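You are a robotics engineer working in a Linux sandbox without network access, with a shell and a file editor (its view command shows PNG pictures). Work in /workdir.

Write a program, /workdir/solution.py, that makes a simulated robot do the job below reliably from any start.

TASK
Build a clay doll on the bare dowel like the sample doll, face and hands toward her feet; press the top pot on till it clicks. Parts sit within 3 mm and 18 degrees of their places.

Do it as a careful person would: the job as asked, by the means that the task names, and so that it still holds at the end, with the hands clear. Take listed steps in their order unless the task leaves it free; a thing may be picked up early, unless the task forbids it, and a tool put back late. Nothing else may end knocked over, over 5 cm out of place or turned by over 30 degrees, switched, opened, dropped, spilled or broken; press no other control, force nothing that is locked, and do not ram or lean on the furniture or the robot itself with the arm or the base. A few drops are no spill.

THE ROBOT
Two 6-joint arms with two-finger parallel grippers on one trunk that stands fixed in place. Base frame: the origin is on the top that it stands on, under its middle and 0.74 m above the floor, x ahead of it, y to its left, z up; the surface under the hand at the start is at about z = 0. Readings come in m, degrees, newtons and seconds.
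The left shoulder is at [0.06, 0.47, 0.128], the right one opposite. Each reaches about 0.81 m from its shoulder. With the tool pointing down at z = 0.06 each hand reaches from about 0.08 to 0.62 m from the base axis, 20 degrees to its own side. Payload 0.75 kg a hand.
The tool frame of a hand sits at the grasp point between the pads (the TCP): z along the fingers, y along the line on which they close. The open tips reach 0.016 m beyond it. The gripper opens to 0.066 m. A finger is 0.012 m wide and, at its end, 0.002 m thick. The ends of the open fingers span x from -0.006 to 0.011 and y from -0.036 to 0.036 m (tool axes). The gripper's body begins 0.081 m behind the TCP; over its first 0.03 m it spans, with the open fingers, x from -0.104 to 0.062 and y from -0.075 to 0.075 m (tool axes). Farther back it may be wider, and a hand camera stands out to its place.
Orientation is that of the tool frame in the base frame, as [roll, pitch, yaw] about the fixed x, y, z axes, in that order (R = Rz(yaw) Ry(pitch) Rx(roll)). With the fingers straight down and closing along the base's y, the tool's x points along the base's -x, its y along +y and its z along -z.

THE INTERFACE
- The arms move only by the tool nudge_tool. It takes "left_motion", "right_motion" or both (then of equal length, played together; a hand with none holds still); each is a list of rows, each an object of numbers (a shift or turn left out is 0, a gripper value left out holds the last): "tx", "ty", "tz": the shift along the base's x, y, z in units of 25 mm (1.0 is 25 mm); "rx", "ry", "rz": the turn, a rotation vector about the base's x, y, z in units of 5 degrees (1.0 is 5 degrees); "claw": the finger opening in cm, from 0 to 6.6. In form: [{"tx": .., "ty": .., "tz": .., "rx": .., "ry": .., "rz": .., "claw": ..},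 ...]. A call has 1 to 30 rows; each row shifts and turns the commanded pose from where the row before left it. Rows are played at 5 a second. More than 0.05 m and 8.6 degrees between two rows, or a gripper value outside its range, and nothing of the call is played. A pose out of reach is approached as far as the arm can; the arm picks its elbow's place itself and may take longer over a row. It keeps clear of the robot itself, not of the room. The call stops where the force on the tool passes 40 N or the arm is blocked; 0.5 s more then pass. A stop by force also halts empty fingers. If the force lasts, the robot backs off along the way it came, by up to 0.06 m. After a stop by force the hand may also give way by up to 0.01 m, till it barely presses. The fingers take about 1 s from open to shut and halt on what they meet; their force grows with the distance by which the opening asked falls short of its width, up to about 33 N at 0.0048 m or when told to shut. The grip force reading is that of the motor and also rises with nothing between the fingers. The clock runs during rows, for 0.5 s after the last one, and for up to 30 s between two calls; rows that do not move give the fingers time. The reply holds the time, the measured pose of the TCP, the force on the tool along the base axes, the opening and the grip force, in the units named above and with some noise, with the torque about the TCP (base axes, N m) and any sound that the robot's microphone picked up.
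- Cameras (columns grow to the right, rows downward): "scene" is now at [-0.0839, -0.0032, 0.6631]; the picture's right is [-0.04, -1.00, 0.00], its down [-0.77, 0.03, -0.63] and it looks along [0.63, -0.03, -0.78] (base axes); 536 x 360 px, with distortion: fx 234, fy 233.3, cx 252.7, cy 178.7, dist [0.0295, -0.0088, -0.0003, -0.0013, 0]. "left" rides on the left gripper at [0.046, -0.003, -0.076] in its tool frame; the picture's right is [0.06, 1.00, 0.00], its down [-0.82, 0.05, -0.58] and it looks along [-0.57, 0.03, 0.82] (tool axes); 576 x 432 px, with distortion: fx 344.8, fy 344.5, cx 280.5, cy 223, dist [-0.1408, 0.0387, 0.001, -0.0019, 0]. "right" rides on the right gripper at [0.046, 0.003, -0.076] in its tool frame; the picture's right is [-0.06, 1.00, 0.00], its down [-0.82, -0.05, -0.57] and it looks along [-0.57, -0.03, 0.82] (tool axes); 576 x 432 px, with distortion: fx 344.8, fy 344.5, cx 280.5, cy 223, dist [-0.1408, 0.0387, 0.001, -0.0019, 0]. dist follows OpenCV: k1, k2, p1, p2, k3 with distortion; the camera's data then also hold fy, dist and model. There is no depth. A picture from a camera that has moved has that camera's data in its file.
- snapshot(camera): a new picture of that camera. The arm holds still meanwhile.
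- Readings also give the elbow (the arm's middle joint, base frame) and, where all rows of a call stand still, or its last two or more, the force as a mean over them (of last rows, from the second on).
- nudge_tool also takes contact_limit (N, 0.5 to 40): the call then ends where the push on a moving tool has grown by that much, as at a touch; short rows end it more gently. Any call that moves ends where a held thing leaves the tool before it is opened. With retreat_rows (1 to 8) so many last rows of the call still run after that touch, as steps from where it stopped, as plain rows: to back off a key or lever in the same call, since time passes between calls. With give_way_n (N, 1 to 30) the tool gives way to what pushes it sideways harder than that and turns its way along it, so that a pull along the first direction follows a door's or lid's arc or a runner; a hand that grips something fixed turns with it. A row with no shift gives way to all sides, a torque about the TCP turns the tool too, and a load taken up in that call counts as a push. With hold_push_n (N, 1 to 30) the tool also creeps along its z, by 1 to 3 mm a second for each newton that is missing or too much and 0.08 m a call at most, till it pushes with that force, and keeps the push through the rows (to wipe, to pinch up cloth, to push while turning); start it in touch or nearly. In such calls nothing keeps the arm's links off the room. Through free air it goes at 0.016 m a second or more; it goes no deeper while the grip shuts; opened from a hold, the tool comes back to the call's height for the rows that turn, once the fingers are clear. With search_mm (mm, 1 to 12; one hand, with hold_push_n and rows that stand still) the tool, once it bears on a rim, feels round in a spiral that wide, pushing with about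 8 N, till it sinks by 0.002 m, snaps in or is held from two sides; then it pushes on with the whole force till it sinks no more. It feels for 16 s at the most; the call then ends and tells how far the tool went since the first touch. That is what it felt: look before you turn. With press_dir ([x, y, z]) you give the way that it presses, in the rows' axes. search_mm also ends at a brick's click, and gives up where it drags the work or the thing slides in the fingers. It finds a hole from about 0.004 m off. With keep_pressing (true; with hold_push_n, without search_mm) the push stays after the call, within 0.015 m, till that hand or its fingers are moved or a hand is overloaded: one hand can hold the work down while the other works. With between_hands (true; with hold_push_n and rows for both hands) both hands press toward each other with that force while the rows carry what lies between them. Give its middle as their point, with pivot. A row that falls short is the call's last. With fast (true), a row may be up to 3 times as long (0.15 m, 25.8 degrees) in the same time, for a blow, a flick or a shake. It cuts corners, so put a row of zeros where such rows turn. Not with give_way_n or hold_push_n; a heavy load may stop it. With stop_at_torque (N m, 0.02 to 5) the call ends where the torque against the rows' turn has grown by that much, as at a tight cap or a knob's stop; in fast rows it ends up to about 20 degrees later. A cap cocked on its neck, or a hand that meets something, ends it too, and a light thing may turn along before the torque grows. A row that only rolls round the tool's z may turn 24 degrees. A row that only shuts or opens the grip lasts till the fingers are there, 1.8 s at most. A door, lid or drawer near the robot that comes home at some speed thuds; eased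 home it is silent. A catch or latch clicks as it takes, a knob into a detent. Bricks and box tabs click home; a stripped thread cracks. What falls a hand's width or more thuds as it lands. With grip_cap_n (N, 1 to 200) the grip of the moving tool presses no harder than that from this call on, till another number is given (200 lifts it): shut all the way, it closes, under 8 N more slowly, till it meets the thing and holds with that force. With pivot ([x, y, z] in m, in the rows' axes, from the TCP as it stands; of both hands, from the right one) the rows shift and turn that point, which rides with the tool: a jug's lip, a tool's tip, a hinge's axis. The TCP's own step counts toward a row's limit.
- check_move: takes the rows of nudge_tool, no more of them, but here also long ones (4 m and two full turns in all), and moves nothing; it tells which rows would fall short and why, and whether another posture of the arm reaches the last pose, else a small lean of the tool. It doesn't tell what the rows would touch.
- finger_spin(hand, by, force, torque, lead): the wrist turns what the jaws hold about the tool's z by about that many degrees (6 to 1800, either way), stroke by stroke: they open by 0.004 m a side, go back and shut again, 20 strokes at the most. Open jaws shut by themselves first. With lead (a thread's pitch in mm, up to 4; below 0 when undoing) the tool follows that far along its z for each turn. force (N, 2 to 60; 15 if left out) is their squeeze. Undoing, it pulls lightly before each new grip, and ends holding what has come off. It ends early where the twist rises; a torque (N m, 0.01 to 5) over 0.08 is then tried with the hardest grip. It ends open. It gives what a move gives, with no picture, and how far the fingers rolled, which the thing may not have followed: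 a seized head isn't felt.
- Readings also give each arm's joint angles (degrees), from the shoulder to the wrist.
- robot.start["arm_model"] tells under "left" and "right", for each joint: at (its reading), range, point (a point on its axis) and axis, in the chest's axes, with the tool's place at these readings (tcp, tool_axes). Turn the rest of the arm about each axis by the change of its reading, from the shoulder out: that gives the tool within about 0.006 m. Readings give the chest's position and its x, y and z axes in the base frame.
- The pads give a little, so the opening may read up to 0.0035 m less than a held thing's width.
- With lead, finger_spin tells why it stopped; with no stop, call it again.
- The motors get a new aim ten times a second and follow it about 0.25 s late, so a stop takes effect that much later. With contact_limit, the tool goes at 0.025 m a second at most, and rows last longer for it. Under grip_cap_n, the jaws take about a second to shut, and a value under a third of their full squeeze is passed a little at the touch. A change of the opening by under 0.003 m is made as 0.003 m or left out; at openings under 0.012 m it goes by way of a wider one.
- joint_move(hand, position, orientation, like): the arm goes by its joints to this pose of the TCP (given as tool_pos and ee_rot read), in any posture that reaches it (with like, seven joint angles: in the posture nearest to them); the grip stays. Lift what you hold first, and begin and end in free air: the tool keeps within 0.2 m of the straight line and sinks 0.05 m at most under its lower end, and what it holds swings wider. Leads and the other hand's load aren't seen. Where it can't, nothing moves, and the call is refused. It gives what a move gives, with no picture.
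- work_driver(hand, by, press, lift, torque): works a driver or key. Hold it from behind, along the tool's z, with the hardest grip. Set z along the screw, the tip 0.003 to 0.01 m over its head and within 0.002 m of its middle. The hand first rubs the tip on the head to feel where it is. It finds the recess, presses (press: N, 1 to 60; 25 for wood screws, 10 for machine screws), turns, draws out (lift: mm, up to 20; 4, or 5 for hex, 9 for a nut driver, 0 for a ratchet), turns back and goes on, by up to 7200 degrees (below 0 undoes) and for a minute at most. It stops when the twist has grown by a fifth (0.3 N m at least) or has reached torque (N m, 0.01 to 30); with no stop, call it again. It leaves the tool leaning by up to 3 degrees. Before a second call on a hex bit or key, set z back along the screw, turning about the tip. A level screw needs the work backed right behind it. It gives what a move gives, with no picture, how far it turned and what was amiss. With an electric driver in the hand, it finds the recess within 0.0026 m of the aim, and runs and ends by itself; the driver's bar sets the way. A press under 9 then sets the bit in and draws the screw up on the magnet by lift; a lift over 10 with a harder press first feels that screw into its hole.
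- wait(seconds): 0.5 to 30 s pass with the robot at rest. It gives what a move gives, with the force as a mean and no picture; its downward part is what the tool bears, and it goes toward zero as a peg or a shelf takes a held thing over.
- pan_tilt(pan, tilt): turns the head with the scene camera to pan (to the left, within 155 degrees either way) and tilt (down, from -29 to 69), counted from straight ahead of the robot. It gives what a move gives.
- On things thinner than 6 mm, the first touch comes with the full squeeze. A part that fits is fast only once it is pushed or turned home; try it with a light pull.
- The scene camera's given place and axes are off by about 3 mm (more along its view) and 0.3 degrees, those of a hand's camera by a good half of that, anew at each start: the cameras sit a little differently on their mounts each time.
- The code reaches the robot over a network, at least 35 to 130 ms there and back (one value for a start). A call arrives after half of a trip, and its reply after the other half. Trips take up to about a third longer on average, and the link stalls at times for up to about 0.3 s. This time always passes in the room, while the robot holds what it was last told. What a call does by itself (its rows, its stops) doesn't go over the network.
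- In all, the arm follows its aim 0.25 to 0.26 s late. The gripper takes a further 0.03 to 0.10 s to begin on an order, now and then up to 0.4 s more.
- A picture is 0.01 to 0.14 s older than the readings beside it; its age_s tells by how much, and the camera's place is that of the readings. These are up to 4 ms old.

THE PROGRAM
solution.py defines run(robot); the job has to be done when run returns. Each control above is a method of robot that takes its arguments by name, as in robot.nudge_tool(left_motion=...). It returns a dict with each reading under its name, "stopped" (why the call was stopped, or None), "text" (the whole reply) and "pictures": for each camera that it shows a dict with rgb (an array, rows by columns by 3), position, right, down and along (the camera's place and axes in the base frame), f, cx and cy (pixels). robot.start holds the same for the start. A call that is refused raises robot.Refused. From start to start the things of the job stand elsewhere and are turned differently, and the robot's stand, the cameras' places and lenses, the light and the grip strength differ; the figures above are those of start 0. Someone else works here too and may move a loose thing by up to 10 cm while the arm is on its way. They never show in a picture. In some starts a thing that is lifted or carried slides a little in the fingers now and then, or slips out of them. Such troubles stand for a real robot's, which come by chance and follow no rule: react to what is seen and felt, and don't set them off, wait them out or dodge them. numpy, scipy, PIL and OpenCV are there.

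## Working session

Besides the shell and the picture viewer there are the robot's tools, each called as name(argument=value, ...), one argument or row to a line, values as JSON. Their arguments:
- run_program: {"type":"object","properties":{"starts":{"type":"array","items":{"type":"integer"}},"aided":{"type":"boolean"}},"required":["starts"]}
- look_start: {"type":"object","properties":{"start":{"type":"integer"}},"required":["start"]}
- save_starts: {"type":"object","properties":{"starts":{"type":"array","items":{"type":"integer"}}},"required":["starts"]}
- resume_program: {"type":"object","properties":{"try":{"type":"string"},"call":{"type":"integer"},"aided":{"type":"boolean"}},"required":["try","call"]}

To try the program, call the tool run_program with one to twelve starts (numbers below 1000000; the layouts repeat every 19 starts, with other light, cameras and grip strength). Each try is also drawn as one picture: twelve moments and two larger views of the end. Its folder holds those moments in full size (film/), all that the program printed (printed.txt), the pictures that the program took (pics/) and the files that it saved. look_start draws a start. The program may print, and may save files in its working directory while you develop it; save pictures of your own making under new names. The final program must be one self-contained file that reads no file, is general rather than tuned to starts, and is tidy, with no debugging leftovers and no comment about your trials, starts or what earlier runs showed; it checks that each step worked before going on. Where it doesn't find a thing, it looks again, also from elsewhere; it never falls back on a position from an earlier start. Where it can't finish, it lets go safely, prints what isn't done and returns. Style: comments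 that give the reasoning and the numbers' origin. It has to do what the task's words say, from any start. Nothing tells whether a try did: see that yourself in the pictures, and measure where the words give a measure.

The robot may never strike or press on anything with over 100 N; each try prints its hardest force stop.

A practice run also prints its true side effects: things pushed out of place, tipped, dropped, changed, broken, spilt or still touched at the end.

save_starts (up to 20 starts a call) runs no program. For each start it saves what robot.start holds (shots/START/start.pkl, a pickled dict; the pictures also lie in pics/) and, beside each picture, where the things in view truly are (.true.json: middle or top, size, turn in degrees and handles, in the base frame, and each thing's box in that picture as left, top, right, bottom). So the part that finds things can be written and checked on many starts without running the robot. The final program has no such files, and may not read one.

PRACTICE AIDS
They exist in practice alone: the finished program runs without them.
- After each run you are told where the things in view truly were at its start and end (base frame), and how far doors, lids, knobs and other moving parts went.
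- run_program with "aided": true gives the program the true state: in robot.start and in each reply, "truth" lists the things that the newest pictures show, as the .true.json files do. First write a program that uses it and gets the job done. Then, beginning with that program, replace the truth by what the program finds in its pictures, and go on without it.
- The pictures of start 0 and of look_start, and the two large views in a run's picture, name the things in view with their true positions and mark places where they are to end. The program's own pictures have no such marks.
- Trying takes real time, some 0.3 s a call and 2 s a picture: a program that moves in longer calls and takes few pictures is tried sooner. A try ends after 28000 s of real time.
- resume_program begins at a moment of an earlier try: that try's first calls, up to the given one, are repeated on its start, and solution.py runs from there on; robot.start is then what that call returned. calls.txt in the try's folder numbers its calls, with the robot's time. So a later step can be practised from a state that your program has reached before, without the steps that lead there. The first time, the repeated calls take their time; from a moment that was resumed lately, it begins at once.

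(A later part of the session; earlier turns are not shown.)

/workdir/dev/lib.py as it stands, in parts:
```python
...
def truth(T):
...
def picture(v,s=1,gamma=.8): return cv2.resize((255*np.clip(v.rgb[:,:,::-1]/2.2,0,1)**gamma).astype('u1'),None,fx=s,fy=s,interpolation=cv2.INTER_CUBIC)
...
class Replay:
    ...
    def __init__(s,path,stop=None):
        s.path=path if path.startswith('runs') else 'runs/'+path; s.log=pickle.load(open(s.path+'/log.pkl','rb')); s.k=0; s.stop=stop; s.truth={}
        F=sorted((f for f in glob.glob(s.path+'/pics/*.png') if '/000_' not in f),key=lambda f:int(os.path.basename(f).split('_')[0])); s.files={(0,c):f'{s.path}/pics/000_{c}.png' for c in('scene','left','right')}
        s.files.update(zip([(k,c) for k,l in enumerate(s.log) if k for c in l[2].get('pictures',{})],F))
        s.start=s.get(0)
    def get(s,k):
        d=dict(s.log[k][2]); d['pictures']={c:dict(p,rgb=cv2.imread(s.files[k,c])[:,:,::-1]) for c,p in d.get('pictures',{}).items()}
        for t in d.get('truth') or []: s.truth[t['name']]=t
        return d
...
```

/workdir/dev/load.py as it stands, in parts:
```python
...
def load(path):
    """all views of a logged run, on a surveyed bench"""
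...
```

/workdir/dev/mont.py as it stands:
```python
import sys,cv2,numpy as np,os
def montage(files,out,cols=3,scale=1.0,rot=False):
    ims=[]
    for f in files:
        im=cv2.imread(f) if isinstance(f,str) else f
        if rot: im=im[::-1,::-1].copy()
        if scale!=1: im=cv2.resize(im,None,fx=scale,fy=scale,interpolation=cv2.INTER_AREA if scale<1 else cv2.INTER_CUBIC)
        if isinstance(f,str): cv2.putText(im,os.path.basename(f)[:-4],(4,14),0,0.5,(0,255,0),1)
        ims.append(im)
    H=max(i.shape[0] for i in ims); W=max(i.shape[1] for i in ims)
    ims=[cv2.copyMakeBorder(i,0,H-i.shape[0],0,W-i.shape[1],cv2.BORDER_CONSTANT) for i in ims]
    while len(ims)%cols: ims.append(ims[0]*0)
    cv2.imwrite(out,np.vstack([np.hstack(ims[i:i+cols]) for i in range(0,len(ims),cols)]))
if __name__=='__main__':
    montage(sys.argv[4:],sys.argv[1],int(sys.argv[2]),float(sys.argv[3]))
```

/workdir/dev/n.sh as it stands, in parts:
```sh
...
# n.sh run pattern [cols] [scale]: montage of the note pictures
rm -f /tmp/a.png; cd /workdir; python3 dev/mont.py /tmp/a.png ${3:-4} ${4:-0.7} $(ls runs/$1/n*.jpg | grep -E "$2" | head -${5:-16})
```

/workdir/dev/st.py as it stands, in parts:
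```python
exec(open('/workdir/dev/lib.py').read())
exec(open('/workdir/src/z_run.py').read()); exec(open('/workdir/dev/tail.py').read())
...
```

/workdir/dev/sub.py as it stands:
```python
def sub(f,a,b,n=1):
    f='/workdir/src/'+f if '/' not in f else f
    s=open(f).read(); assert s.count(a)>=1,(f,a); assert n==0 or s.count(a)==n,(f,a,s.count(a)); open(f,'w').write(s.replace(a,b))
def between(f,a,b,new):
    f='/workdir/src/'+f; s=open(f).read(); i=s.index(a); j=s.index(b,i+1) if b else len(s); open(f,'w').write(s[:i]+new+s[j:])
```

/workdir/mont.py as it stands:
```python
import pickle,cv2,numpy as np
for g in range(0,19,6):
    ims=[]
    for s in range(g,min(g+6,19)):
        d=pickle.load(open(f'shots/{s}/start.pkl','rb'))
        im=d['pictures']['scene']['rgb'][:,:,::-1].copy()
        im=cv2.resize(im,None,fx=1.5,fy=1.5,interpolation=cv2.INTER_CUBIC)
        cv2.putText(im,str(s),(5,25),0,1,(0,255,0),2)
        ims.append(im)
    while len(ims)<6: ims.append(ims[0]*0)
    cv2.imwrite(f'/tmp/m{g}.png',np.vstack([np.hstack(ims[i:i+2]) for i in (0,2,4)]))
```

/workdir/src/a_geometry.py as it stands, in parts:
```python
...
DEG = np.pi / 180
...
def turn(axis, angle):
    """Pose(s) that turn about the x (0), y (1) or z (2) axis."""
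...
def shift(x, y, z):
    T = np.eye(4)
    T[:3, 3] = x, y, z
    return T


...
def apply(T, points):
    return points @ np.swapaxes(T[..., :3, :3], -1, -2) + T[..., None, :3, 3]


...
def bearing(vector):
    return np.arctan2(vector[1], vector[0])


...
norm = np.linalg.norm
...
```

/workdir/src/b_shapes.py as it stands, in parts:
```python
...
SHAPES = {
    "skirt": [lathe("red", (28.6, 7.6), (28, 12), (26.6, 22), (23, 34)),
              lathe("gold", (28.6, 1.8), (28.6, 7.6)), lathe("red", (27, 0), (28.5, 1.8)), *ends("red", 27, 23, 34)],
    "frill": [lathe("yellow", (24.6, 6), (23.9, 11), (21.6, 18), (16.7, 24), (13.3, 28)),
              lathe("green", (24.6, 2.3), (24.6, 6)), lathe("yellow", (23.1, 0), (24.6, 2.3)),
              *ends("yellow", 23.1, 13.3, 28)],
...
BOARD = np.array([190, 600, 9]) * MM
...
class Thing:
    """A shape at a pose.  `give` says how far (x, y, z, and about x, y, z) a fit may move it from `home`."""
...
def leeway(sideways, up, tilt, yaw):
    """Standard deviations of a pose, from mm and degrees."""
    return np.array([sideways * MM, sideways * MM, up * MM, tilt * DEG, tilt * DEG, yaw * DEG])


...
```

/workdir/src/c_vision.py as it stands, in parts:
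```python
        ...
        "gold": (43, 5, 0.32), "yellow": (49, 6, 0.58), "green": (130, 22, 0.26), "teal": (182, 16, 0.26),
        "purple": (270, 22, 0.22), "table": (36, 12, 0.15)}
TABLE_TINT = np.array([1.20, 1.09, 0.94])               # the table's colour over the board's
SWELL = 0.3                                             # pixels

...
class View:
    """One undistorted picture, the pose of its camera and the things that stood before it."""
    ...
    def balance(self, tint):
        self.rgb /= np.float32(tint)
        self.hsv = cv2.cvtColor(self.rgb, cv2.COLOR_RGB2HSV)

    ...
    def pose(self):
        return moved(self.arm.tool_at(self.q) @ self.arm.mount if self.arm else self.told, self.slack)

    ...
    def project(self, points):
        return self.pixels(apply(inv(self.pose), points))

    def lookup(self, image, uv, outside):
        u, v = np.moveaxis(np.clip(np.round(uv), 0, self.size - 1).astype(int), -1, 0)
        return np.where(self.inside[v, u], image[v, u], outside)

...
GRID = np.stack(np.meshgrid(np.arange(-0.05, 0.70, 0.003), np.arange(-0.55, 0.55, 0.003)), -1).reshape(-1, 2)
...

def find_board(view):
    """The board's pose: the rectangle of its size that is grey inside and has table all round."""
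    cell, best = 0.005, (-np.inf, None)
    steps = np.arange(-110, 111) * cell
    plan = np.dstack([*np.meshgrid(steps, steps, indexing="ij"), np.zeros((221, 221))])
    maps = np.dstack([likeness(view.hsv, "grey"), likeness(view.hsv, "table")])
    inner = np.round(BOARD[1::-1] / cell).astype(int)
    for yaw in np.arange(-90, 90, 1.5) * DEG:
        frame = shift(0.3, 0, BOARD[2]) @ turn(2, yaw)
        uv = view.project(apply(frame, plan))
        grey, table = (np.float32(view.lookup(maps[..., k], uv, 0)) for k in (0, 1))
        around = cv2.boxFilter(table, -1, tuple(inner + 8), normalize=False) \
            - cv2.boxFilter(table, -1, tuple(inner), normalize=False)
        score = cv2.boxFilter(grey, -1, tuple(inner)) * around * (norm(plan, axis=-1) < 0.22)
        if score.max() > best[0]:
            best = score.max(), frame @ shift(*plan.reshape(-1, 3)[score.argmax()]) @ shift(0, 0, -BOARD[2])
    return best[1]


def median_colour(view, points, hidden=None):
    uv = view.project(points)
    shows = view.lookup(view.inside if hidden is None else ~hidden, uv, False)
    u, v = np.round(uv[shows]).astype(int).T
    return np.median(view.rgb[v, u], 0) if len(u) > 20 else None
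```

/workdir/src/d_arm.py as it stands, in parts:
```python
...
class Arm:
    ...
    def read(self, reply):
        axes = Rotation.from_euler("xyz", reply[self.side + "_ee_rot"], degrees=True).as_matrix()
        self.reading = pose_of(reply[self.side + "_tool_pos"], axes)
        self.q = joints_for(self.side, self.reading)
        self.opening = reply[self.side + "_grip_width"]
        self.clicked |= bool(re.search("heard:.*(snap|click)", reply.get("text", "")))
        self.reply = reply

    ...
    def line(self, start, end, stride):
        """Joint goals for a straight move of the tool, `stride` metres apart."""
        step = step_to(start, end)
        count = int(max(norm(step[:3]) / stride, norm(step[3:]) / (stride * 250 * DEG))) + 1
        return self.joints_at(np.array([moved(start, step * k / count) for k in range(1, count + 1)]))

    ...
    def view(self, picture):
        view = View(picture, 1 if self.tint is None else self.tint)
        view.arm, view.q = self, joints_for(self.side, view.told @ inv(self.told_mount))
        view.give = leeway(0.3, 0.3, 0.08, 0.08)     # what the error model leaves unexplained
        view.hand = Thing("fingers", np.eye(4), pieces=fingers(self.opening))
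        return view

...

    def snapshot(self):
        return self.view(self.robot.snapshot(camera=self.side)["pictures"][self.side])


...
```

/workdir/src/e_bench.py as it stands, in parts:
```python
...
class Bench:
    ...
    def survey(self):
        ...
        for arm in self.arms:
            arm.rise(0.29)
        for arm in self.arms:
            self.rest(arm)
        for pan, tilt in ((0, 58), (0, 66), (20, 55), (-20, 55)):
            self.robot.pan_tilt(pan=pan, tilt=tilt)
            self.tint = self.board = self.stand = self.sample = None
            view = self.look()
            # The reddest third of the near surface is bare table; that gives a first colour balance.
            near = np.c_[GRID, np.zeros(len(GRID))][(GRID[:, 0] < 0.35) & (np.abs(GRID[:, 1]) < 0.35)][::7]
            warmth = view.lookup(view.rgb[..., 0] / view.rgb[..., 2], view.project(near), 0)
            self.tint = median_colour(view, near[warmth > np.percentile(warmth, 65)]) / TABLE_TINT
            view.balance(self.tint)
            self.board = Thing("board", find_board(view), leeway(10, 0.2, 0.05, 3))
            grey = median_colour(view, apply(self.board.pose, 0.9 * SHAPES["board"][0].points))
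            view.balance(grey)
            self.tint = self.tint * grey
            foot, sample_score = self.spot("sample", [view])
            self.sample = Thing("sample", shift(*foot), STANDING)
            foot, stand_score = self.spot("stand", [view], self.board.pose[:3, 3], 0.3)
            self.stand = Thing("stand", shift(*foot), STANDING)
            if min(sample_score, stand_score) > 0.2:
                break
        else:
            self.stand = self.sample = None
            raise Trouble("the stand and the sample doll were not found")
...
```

run_program(
  starts=[6,12,14,32,35,2,18,22,13,10,11,17],
  aided=true,
)

```text
start 6: the program ran to its end; ended at 12 s after 6 calls; force stops 0; side effects: none; picture: runs/027_start6/film.png
truly, at the start (base frame, m): doll skirt middle [0.242, -0.253, 0.017], turned 13.0 degrees; doll frill middle [0.46, 0.204, 0.023], turned -123.0 degrees; doll bodice middle [0.499, -0.206, 0.02], turned -54.0 degrees; doll necklace middle [0.427, 0.0, 0.014], turned -74.0 degrees; doll head middle [0.5, -0.095, 0.018], turned -15.0 degrees; pot pad middle [0.521, -0.01, 0.005], turned 102.0 degrees; large water pot middle [0.351, -0.074, 0.025], turned -53.0 degrees; small water pot middle [0.346, -0.218, 0.022], turned -2.0 degrees; doll stand middle [0.335, 0.03, 0.115], turned 90.0 degrees; narrow project board middle [0.375, 0.03, 0.005], turned 90.0 degrees; sample doll middle [0.338, 0.265, 0.122], turned 90.0 degrees
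truly, at the end (base frame, m): doll skirt middle [0.242, -0.253, 0.017], turned 13.0 degrees; doll frill middle [0.46, 0.204, 0.023], turned -123.0 degrees; doll bodice middle [0.499, -0.206, 0.02], turned -54.0 degrees; doll necklace middle [0.427, 0.0, 0.014], turned -74.0 degrees; doll head middle [0.5, -0.095, 0.018], turned -15.0 degrees; pot pad middle [0.521, -0.01, 0.005], turned 102.0 degrees; large water pot middle [0.351, -0.074, 0.025], turned -53.0 degrees; small water pot middle [0.346, -0.218, 0.022], turned -2.0 degrees; sample doll middle [0.338, 0.265, 0.122], turned 90.0 degrees
B [375.  30.] 0 [('bodice', 18)] missing set()
calls 7 cpu 2

start 12: the program ran to its end; ended at 8 s after 6 calls; force stops 0; side effects: none; picture: runs/027_start12/film.png
truly, at the start (base frame, m): doll skirt middle [0.372, -0.257, 0.017], turned -21.0 degrees; doll frill middle [0.201, 0.066, 0.023], turned 65.0 degrees; doll bodice middle [0.145, -0.266, 0.027], turned -113.0 degrees; doll necklace middle [0.106, -0.059, 0.005], turned 113.0 degrees; doll head middle [0.306, -0.059, 0.027], turned 135.0 degrees; pot pad middle [0.246, -0.215, 0.014], turned -32.0 degrees; large water pot middle [0.164, -0.16, 0.025], turned 33.0 degrees; small water pot middle [0.131, -0.357, 0.022], turned -106.0 degrees; sample doll middle [0.188, 0.165, 0.122], turned 90.0 degrees
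truly, at the end (base frame, m): doll skirt middle [0.372, -0.257, 0.017], turned -21.0 degrees; doll frill middle [0.201, 0.066, 0.023], turned 65.0 degrees; doll bodice middle [0.145, -0.266, 0.027], turned -113.0 degrees; doll necklace middle [0.106, -0.059, 0.005], turned 113.0 degrees; doll head middle [0.306, -0.059, 0.027], turned 135.0 degrees; pot pad middle [0.246, -0.215, 0.014], turned -32.0 degrees; large water pot middle [0.164, -0.16, 0.025], turned 33.0 degrees; small water pot middle [0.131, -0.357, 0.022], turned -106.0 degrees; sample doll middle [0.188, 0.165, 0.122], turned 90.0 degrees
B [235. -65.] 0 [('stand', None), ('skirt', 20), ('bodice', 22)] missing set()
calls 7 cpu 1

start 14: the program ran to its end; ended at 13 s after 6 calls; force stops 0; side effects: none; picture: runs/027_start14/film.png
truly, at the start (base frame, m): doll skirt middle [0.459, -0.239, 0.017], turned 105.0 degrees; doll frill middle [0.413, 0.102, 0.023], turned -152.0 degrees; doll bodice middle [0.475, -0.111, 0.018], turned -101.0 degrees; doll necklace middle [0.401, 0.009, 0.014], turned -77.0 degrees; doll head middle [0.219, 0.131, 0.018], turned -100.0 degrees; pot pad middle [0.285, -0.183, 0.014], turned -97.0 degrees; large water pot middle [0.212, -0.13, 0.019], turned 124.0 degrees; small water pot middle [0.465, -0.02, 0.013], turned -165.0 degrees; doll stand middle [0.285, -0.02, 0.115], turned 90.0 degrees; narrow project board middle [0.325, -0.02, 0.005], turned 90.0 degrees; sample doll middle [0.288, 0.215, 0.122], turned 90.0 degrees
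truly, at the end (base frame, m): doll skirt middle [0.459, -0.239, 0.017], turned 105.0 degrees; doll frill middle [0.413, 0.102, 0.023], turned -152.0 degrees; doll bodice middle [0.475, -0.111, 0.018], turned -101.0 degrees; doll necklace middle [0.401, 0.009, 0.014], turned -77.0 degrees; doll head middle [0.219, 0.131, 0.018], turned -100.0 degrees; pot pad middle [0.285, -0.183, 0.014], turned -97.0 degrees; large water pot middle [0.212, -0.13, 0.019], turned 124.0 degrees; small water pot middle [0.465, -0.02, 0.013], turned -165.0 degrees; sample doll middle [0.288, 0.215, 0.122], turned 90.0 degrees
B [335. -20.] 0 [('bodice', 24)] missing set()
calls 7 cpu 1

start 32: the program ran to its end; ended at 13 s after 6 calls; force stops 0; side effects: none; picture: runs/027_start32/film.png
truly, at the start (base frame, m): doll skirt middle [0.161, -0.16, 0.022], turned -74.0 degrees; doll frill middle [0.418, -0.036, 0.014], turned 33.0 degrees; doll bodice middle [0.36, -0.321, 0.027], turned -33.0 degrees; doll necklace middle [0.158, -0.088, 0.005], turned 50.0 degrees; doll head middle [0.43, 0.155, 0.018], turned 3.0 degrees; pot pad middle [0.418, -0.154, 0.005], turned 114.0 degrees; large water pot middle [0.268, -0.109, 0.025], turned 146.0 degrees; small water pot middle [0.089, -0.213, 0.013], turned 136.0 degrees; doll stand middle [0.235, -0.02, 0.115], turned 90.0 degrees; narrow project board middle [0.275, -0.02, 0.005], turned 90.0 degrees; sample doll middle [0.238, 0.215, 0.122], turned 90.0 degrees
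truly, at the end (base frame, m): doll skirt middle [0.161, -0.16, 0.022], turned -74.0 degrees; doll frill middle [0.418, -0.036, 0.014], turned 33.0 degrees; doll bodice middle [0.36, -0.321, 0.027], turned -33.0 degrees; doll necklace middle [0.158, -0.088, 0.005], turned 50.0 degrees; doll head middle [0.43, 0.155, 0.018], turned 3.0 degrees; pot pad middle [0.418, -0.154, 0.005], turned 114.0 degrees; large water pot middle [0.268, -0.109, 0.025], turned 146.0 degrees; small water pot middle [0.089, -0.213, 0.013], turned 136.0 degrees; sample doll middle [0.238, 0.215, 0.122], turned 90.0 degrees
B [275. -10.] 0 [] missing set()
calls 7 cpu 2

start 35: the program ran to its end; ended at 12 s after 6 calls; force stops 0; side effects: none; picture: runs/027_start35/film.png
truly, at the start (base frame, m): doll skirt middle [0.18, -0.15, 0.026], turned 90.0 degrees; doll frill middle [0.326, -0.085, 0.022], turned -158.0 degrees; doll bodice middle [0.365, -0.289, 0.018], turned -59.0 degrees; doll necklace middle [0.305, 0.062, 0.014], turned 78.0 degrees; doll head middle [0.143, 0.136, 0.027], turned 14.0 degrees; pot pad middle [0.066, -0.228, 0.005], turned -164.0 degrees; large water pot middle [0.18, -0.07, 0.025], turned 90.0 degrees; small water pot middle [0.379, -0.188, 0.013], turned -22.0 degrees; narrow project board middle [0.225, 0.03, 0.005], turned 90.0 degrees; doll stand middle [0.185, 0.03, 0.115], turned 90.0 degrees; sample doll middle [0.188, 0.265, 0.122], turned 90.0 degrees
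truly, at the end (base frame, m): doll skirt middle [0.18, -0.15, 0.026], turned 90.0 degrees; doll frill middle [0.326, -0.085, 0.022], turned -158.0 degrees; doll bodice middle [0.365, -0.289, 0.018], turned -59.0 degrees; doll necklace middle [0.305, 0.062, 0.014], turned 78.0 degrees; doll head middle [0.143, 0.136, 0.027], turned 14.0 degrees; pot pad middle [0.066, -0.228, 0.005], turned -164.0 degrees; large water pot middle [0.18, -0.07, 0.025], turned 90.0 degrees; small water pot middle [0.379, -0.188, 0.013], turned -22.0 degrees; sample doll middle [0.188, 0.265, 0.122], turned 90.0 degrees
B [225.  30.] 0 [] missing set()
calls 7 cpu 2

start 2: the program ran to its end; ended at 10 s after 6 calls; force stops 0; side effects: none; picture: runs/027_start2/film.png
truly, at the start (base frame, m): doll skirt middle [0.132, -0.267, 0.017], turned -162.0 degrees; doll frill middle [0.102, 0.063, 0.014], turned 169.0 degrees; doll bodice middle [0.401, -0.351, 0.018], turned -42.0 degrees; doll necklace middle [0.349, -0.025, 0.014], turned 78.0 degrees; doll head middle [0.115, -0.026, 0.018], turned -1.0 degrees; pot pad middle [0.355, -0.199, 0.014], turned 176.0 degrees; large water pot middle [0.23, -0.17, 0.025], turned 90.0 degrees; small water pot middle [0.123, -0.143, 0.013], turned 33.0 degrees; sample doll middle [0.237, 0.165, 0.122], turned 90.0 degrees; doll stand middle [0.235, -0.07, 0.115], turned 90.0 degrees; narrow project board middle [0.275, -0.07, 0.005], turned 90.0 degrees
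truly, at the end (base frame, m): doll skirt middle [0.132, -0.267, 0.017], turned -162.0 degrees; doll frill middle [0.102, 0.063, 0.014], turned 169.0 degrees; doll bodice middle [0.401, -0.351, 0.018], turned -42.0 degrees; doll necklace middle [0.349, -0.025, 0.014], turned 78.0 degrees; doll head middle [0.115, -0.026, 0.018], turned -1.0 degrees; pot pad middle [0.355, -0.199, 0.014], turned 176.0 degrees; large water pot middle [0.23, -0.17, 0.025], turned 90.0 degrees; small water pot middle [0.123, -0.143, 0.013], turned 33.0 degrees; sample doll middle [0.237, 0.165, 0.122], turned 90.0 degrees
B [275. -65.] 0 [] missing set()
calls 7 cpu 1

start 18: the program ran to its end; ended at 9 s after 6 calls; force stops 0; side effects: none; picture: runs/027_start18/film.png
truly, at the start (base frame, m): doll skirt middle [0.365, -0.207, 0.017], turned 171.0 degrees; doll frill middle [0.164, 0.092, 0.023], turned -41.0 degrees; doll bodice middle [0.14, -0.303, 0.027], turned -40.0 degrees; doll necklace middle [0.283, 0.011, 0.014], turned -99.0 degrees; doll head middle [0.048, -0.111, 0.018], turned -87.0 degrees; pot pad middle [0.386, -0.051, 0.005], turned -118.0 degrees; large water pot middle [0.219, -0.113, 0.025], turned 164.0 degrees; small water pot middle [0.365, -0.108, 0.013], turned -105.0 degrees; sample doll middle [0.187, 0.215, 0.122], turned 90.0 degrees
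truly, at the end (base frame, m): doll skirt middle [0.365, -0.207, 0.017], turned 171.0 degrees; doll frill middle [0.164, 0.092, 0.023], turned -41.0 degrees; doll bodice middle [0.14, -0.303, 0.027], turned -40.0 degrees; doll necklace middle [0.283, 0.011, 0.014], turned -99.0 degrees; doll head middle [0.048, -0.111, 0.018], turned -87.0 degrees; pot pad middle [0.386, -0.051, 0.005], turned -118.0 degrees; large water pot middle [0.219, -0.113, 0.025], turned 164.0 degrees; small water pot middle [0.365, -0.108, 0.013], turned -105.0 degrees; sample doll middle [0.187, 0.215, 0.122], turned 90.0 degrees
B [225. -20.] 0 [('stand', None)] missing set()
calls 7 cpu 1

start 22: the program ran to its end; ended at 9 s after 6 calls; force stops 0; side effects: none; picture: runs/027_start22/film.png
truly, at the start (base frame, m): doll skirt middle [0.106, -0.061, 0.017], turned -78.0 degrees; doll frill middle [0.279, -0.139, 0.023], turned 156.0 degrees; doll bodice middle [0.077, -0.165, 0.018], turned -180.0 degrees; doll necklace middle [0.348, -0.011, 0.014], turned 148.0 degrees; doll head middle [0.263, -0.218, 0.027], turned -47.0 degrees; pot pad middle [0.14, -0.188, 0.005], turned 126.0 degrees; large water pot middle [0.355, -0.126, 0.025], turned 159.0 degrees; small water pot middle [0.415, -0.282, 0.013], turned -70.0 degrees; sample doll middle [0.237, 0.215, 0.122], turned 90.0 degrees
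truly, at the end (base frame, m): doll skirt middle [0.106, -0.061, 0.017], turned -78.0 degrees; doll frill middle [0.279, -0.139, 0.023], turned 156.0 degrees; doll bodice middle [0.077, -0.165, 0.018], turned -180.0 degrees; doll necklace middle [0.348, -0.011, 0.014], turned 148.0 degrees; doll head middle [0.263, -0.218, 0.027], turned -47.0 degrees; pot pad middle [0.14, -0.188, 0.005], turned 126.0 degrees; large water pot middle [0.355, -0.126, 0.025], turned 159.0 degrees; small water pot middle [0.415, -0.282, 0.013], turned -70.0 degrees; sample doll middle [0.237, 0.215, 0.122], turned 90.0 degrees
B [275. -20.] 0 [('stand', None)] missing set()
calls 7 cpu 2

start 13: the program ran to its end; ended at 13 s after 6 calls; force stops 0; side effects: none; picture: runs/027_start13/film.png
truly, at the start (base frame, m): doll skirt middle [0.161, -0.16, 0.022], turned -74.0 degrees; doll frill middle [0.418, -0.036, 0.014], turned 33.0 degrees; doll bodice middle [0.36, -0.321, 0.027], turned -33.0 degrees; doll necklace middle [0.158, -0.088, 0.005], turned 50.0 degrees; doll head middle [0.43, 0.155, 0.018], turned 3.0 degrees; pot pad middle [0.418, -0.154, 0.005], turned 114.0 degrees; large water pot middle [0.268, -0.109, 0.025], turned 146.0 degrees; small water pot middle [0.089, -0.213, 0.013], turned 136.0 degrees; doll stand middle [0.235, -0.02, 0.115], turned 90.0 degrees; narrow project board middle [0.275, -0.02, 0.005], turned 90.0 degrees; sample doll middle [0.238, 0.215, 0.122], turned 90.0 degrees
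truly, at the end (base frame, m): doll skirt middle [0.161, -0.16, 0.022], turned -74.0 degrees; doll frill middle [0.418, -0.036, 0.014], turned 33.0 degrees; doll bodice middle [0.36, -0.321, 0.027], turned -33.0 degrees; doll necklace middle [0.158, -0.088, 0.005], turned 50.0 degrees; doll head middle [0.43, 0.155, 0.018], turned 3.0 degrees; pot pad middle [0.418, -0.154, 0.005], turned 114.0 degrees; large water pot middle [0.268, -0.109, 0.025], turned 146.0 degrees; small water pot middle [0.089, -0.213, 0.013], turned 136.0 degrees; sample doll middle [0.238, 0.215, 0.122], turned 90.0 degrees
B [280. -15.] 0 [('bodice', 16)] missing set()
calls 7 cpu 2

start 10: the program ran to its end; ended at 13 s after 6 calls; force stops 0; side effects: none; picture: runs/027_start10/film.png
truly, at the start (base frame, m): doll skirt middle [0.525, 0.081, 0.017], turned 115.0 degrees; doll frill middle [0.35, 0.13, 0.023], turned -156.0 degrees; doll bodice middle [0.211, -0.113, 0.018], turned 97.0 degrees; doll necklace middle [0.433, 0.008, 0.014], turned 108.0 degrees; doll head middle [0.443, -0.085, 0.027], turned 0.0 degrees; pot pad middle [0.437, 0.115, 0.014], turned -135.0 degrees; large water pot middle [0.365, -0.076, 0.025], turned 29.0 degrees; small water pot middle [0.502, -0.267, 0.013], turned -81.0 degrees; doll stand middle [0.335, 0.03, 0.115], turned 90.0 degrees; narrow project board middle [0.375, 0.03, 0.005], turned 90.0 degrees; sample doll middle [0.338, 0.265, 0.122], turned 90.0 degrees
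truly, at the end (base frame, m): doll skirt middle [0.525, 0.081, 0.017], turned 115.0 degrees; doll frill middle [0.35, 0.13, 0.023], turned -156.0 degrees; doll bodice middle [0.211, -0.113, 0.018], turned 97.0 degrees; doll necklace middle [0.433, 0.008, 0.014], turned 108.0 degrees; doll head middle [0.443, -0.085, 0.027], turned 0.0 degrees; pot pad middle [0.437, 0.115, 0.014], turned -135.0 degrees; large water pot middle [0.365, -0.076, 0.025], turned 29.0 degrees; small water pot middle [0.502, -0.267, 0.013], turned -81.0 degrees; sample doll middle [0.338, 0.265, 0.122], turned 90.0 degrees
B [381.94  72.88] -2 [] missing set()
calls 7 cpu 2

start 11: the program ran to its end; ended at 12 s after 6 calls; force stops 0; side effects: none; picture: runs/027_start11/film.png
truly, at the start (base frame, m): doll skirt middle [0.37, -0.029, 0.017], turned -58.0 degrees; doll frill middle [0.295, 0.111, 0.023], turned -170.0 degrees; doll bodice middle [0.306, -0.222, 0.027], turned -1.0 degrees; doll necklace middle [0.275, -0.07, 0.014], turned 90.0 degrees; doll head middle [0.294, 0.216, 0.027], turned -90.0 degrees; pot pad middle [0.08, 0.047, 0.005], turned 6.0 degrees; large water pot middle [0.215, -0.069, 0.025], turned 36.0 degrees; small water pot middle [0.313, -0.116, 0.022], turned -90.0 degrees; sample doll middle [0.188, 0.265, 0.122], turned 90.0 degrees; narrow project board middle [0.225, 0.03, 0.005], turned 90.0 degrees; doll stand middle [0.185, 0.03, 0.115], turned 90.0 degrees
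truly, at the end (base frame, m): doll skirt middle [0.37, -0.029, 0.017], turned -58.0 degrees; doll frill middle [0.295, 0.111, 0.023], turned -170.0 degrees; doll bodice middle [0.306, -0.222, 0.027], turned -1.0 degrees; doll necklace middle [0.275, -0.07, 0.014], turned 90.0 degrees; doll head middle [0.294, 0.216, 0.027], turned -90.0 degrees; pot pad middle [0.08, 0.047, 0.005], turned 6.0 degrees; large water pot middle [0.215, -0.069, 0.025], turned 36.0 degrees; small water pot middle [0.313, -0.116, 0.022], turned -90.0 degrees; sample doll middle [0.188, 0.265, 0.122], turned 90.0 degrees
B [220.55  22.09] -2 [('sample', 16), ('head', 18)] missing set()
calls 7 cpu 2

start 17: the program ran to its end; ended at 13 s after 6 calls; force stops 0; side effects: none; picture: runs/027_start17/film.png
truly, at the start (base frame, m): doll skirt middle [0.442, -0.148, 0.022], turned 47.0 degrees; doll frill middle [0.353, 0.123, 0.023], turned -149.0 degrees; doll bodice middle [0.281, -0.2, 0.027], turned -35.0 degrees; doll necklace middle [0.331, -0.106, 0.014], turned -2.0 degrees; doll head middle [0.47, 0.097, 0.018], turned 34.0 degrees; pot pad middle [0.092, -0.12, 0.005], turned 86.0 degrees; large water pot middle [0.397, -0.045, 0.025], turned -87.0 degrees; small water pot middle [0.469, -0.04, 0.013], turned 113.0 degrees; sample doll middle [0.288, 0.215, 0.122], turned 90.0 degrees; doll stand middle [0.285, -0.02, 0.115], turned 90.0 degrees; narrow project board middle [0.325, -0.02, 0.005], turned 90.0 degrees
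truly, at the end (base frame, m): doll skirt middle [0.442, -0.148, 0.022], turned 47.0 degrees; doll frill middle [0.353, 0.123, 0.023], turned -149.0 degrees; doll bodice middle [0.281, -0.2, 0.027], turned -35.0 degrees; doll necklace middle [0.331, -0.106, 0.014], turned -2.0 degrees; doll head middle [0.47, 0.097, 0.018], turned 34.0 degrees; pot pad middle [0.092, -0.12, 0.005], turned 86.0 degrees; large water pot middle [0.397, -0.045, 0.025], turned -87.0 degrees; small water pot middle [0.469, -0.04, 0.013], turned 113.0 degrees; sample doll middle [0.288, 0.215, 0.122], turned 90.0 degrees
B [330. -20.] 0 [] missing set()
calls 7 cpu 2
```

```bash
cd /workdir; cat > /tmp/t5.py <<'E'
exec(open('dev/lib.py').read())
ims=[]
for n in (6,12,14,35,2,18,10,11,13):
    r=Replay(f'027_start{n}'); k=[k for k,l in enumerate(r.log) if l[0]=='snapshot'][0]
    v=View(r.get(k)['pictures']['scene'],1)
    near = np.c_[GRID, np.zeros(len(GRID))][(GRID[:, 0] < 0.35) & (np.abs(GRID[:, 1]) < 0.35)][::7]
    warmth = v.lookup(v.rgb[..., 0] / v.rgb[..., 2], v.project(near), 0)
    tint = median_colour(v, near[warmth > np.percentile(warmth, 65)]) / TABLE_TINT
    v.balance(tint); B=find_board(v)
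    X,Y=np.meshgrid(np.arange(.7,-.1,-.0025),np.arange(.6,-.6,-.0025),indexing='ij'); uv=v.project(np.dstack([X,Y,0*X])).astype('f4')
    im=cv2.remap(picture(v),uv[...,0],uv[...,1],cv2.INTER_LINEAR)
    P=apply(B,np.array([[1,1,0],[1,-1,0],[-1,-1,0],[-1,1,0]])*BOARD/2); cv2.polylines(im,[np.int32(np.c_[(.6-P[:,1])/.0025,(.7-P[:,0])/.0025])],True,(0,255,0))
    for d in (.15,.2): y=int((.7-B[0,3]-d)/.0025); cv2.line(im,(0,y),(60,y),(0,0,255))
    cv2.putText(im,str(n),(5,15),0,.6,(0,0,255)); ims.append(im)
cv2.imwrite('/tmp/a.png',np.vstack([np.hstack(ims[i:i+3]) for i in(0,3,6)]))
E
python3 /tmp/t5.py
```

```text
(no output)
```

View /tmp/a.png

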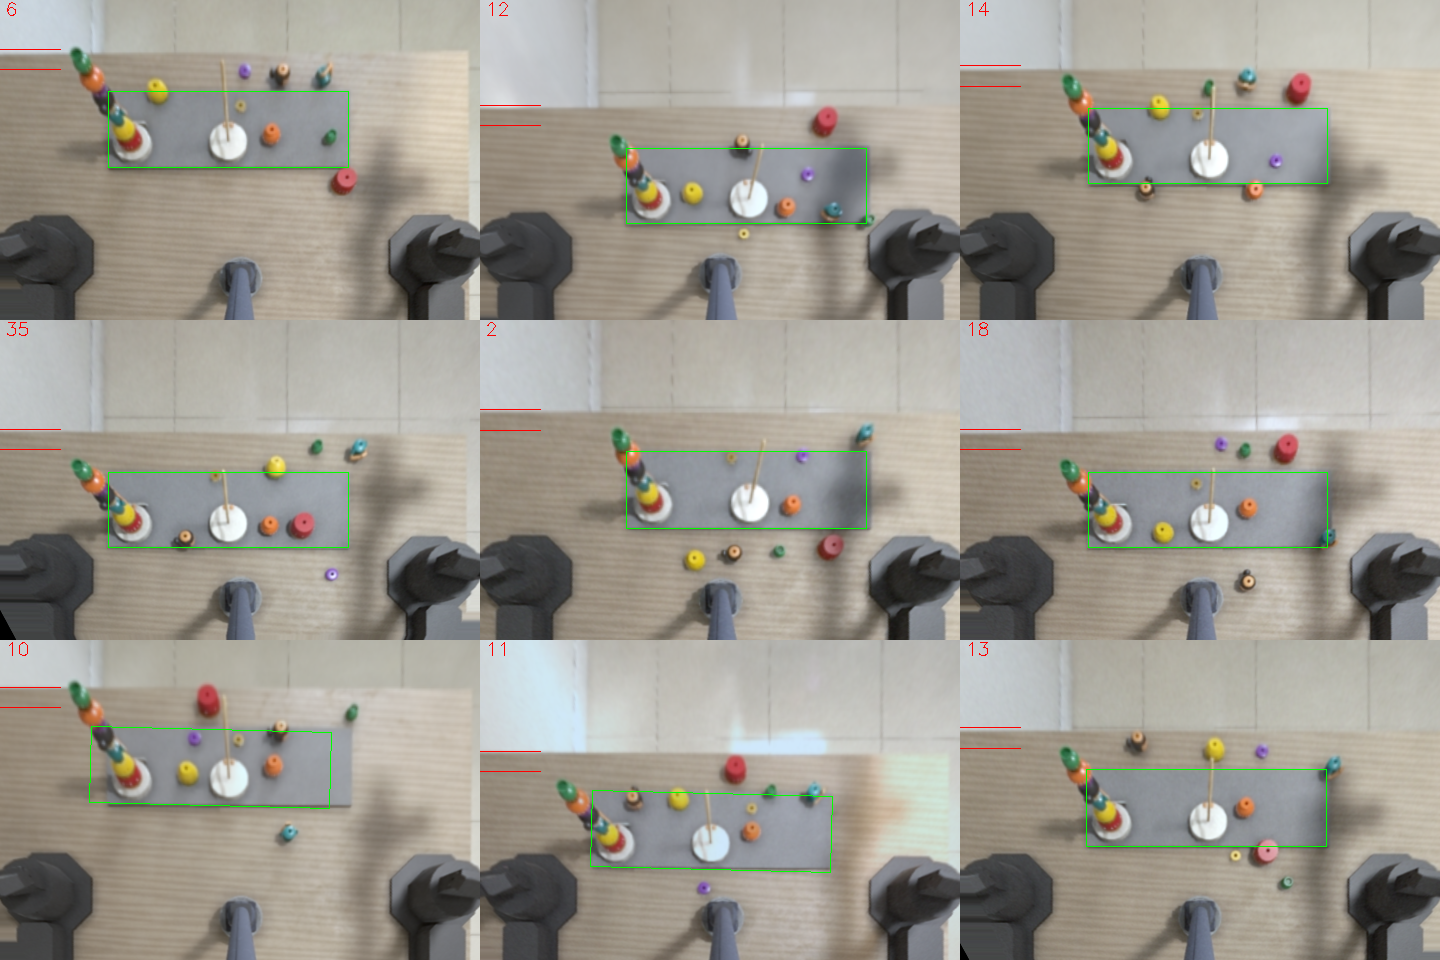

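```bash
cd /workdir; cat > /tmp/e.py <<'E'
exec(open('dev/sub.py').read())
between('c_vision.py',"def find_board(view):","def median_colour",'''def find_board(view):
    """The board's pose: the rectangle of its size beyond whose four sides the colour turns warmer.

    Only the local contrast of wood and grey counts, since daylight and lamps tint the bench unevenly.
    """
    cell, best = 0.005, (-np.inf, None)
    steps = np.arange(-110, 111) * cell
    plan = np.dstack([*np.meshgrid(steps, steps, indexing="ij"), np.zeros((221, 221))])
    warmth = cv2.GaussianBlur(np.log(view.rgb[..., 0] / view.rgb[..., 2]), (0, 0), 1)
    width, length = np.round(BOARD[:2] / cell).astype(int)
    for yaw in np.arange(-90, 90, 1) * DEG:
        frame = shift(0.3, 0, BOARD[2]) @ turn(2, yaw)
        flat, score = view.lookup(warmth, view.project(apply(frame, plan)), np.nan), 0
        for axis, half, side in ((0, width // 2, (length, 1)), (1, length // 2, (1, width))):
            rise = np.nan_to_num(np.roll(flat, -2, axis) - np.roll(flat, 2, axis)).clip(-0.25, 0.25)
            rise = cv2.blur(rise, side) * max(side) ** 0.5
            score += (np.roll(rise, -half, axis) - np.roll(rise, half, axis)) * (norm(plan, axis=-1) < 0.22)
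        if score.max() > best[0]:
            best = score.max(), frame @ shift(*plan.reshape(-1, 3)[score.argmax()]) @ shift(0, 0, -BOARD[2])
    return best[1]


''')
sub('c_vision.py',''', "table": (36, 12, 0.15)}
TABLE_TINT = np.array([1.20, 1.09, 0.94])               # the table's colour over the board's
''','}\n')
between('e_bench.py',"            # The reddest third of the near","            foot, sample_score",'''            self.board = Thing("board", find_board(view), leeway(10, 0.2, 0.05, 3))
            self.tint = median_colour(view, apply(self.board.pose, 0.9 * SHAPES["board"][0].points))
            view.balance(self.tint)
''')
E
python3 /tmp/e.py; cat > /tmp/t5.py <<'E'
exec(open('dev/lib.py').read())
def tr(T):
    T=truth(T); return T['sample'].pose[:2,3]+[.04,-.235]
for d in sorted(glob.glob('runs/02[67]_start*')):
    r=Replay(d); K=[k for k,l in enumerate(r.log) if l[0]=='snapshot' and l[1]['camera']=='scene']
    if not K: continue
    v=View(r.get(K[0])['pictures']['scene'],1); t=time.time(); B=find_board(v); print(d[5:],np.round((B[:2,3]-tr(r.truth.values()))*1000),round(bearing(B[:,0])/DEG),end=' | ')
print(time.time()-t)
for n in list(range(38)):
    d=pickle.load(open(f'shots/{n}/start.pkl','rb')); f=(glob.glob(f'shots/{n}/pics/*scene*.true.json') or glob.glob(f'shots/{n}/*scene*.true.json'))[0]
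    T=json.load(open(f)); T=T if isinstance(T,list) else T['things']
    try: c=tr(T)
    except KeyError: continue
    B=find_board(View(d['pictures']['scene'],1)); print(n,np.round((B[:2,3]-c)*1000),round(bearing(B[:,0])/DEG),end=' | ')
E
python3 /tmp/t5.py
```

```text
026_start0 [5. 6.] 1 | 026_start1 [5. 5.] 1 | 026_start12 [ 9. -0.] 0 | 026_start2 [-4. -5.] 0 | 026_start4 [ 5. 10.] 0 | 026_start5 [0. 1.] -1 | 026_start7 [4. 5.] 1 | 027_start10 [ 5. -0.] 0 | 027_start11 [-6. -5.] 0 | 027_start12 [ 9. -0.] 0 | 027_start13 [-0. -0.] 1 | 027_start14 [ 5. -0.] 0 | 027_start17 [-0. -0.] 0 | 027_start18 [ 1. -1.] 1 | 027_start2 [-4. -0.] 0 | 027_start22 [-4. -5.] 0 | 027_start32 [-1.  5.] 0 | 027_start35 [-6.  5.] 0 | 027_start6 [-6. -0.] 0 | 1.0666792392730713
0 [6. 5.] 0 | 1 [ 1. -0.] 0 | 2 [-4. -0.] 0 | 3 [5. 5.] 0 | 4 [4. 6.] 1 | 5 [0. 1.] -1 | 6 [-6. -0.] 0 | 7 [ 5. -5.] 0 | 8 [4. 5.] 0 | 9 [-0.  5.] 0 | 10 [ 5. -0.] 0 | 11 [-6. -5.] 0 | 12 [ 9. -5.] 0 | 13 [-0.  5.] 1 | 14 [5. 1.] 1 | 15 [-10.  10.] 0 | 16 [ 0. -5.] 0 | 17 [5. 5.] 0 | 18 [1. 4.] 1 | 19 [ 6. -5.] 0 | 20 [4. 5.] 1 | 21 [-1. -0.] 0 | 22 [-4.  4.] 1 | 23 [ 5. -0.] 0 | 24 [-1. -1.] 1 | 25 [-1. -0.] 0 | 26 [ 4. -0.] 1 | 27 [ 0. 10.] 0 | 28 [ 5. -5.] 0 | 29 [9. 6.] 1 | 30 [-1. -0.] 0 | 31 [-3. -1.] 1 | 32 [-1.  5.] 0 | 33 [-0.  5.] 1 | 34 [-0. -0.] 0 | 35 [-6.  5.] 0 | 36 [ 5. -0.] 0 | 37 [-0.  9.] 1 | 
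```

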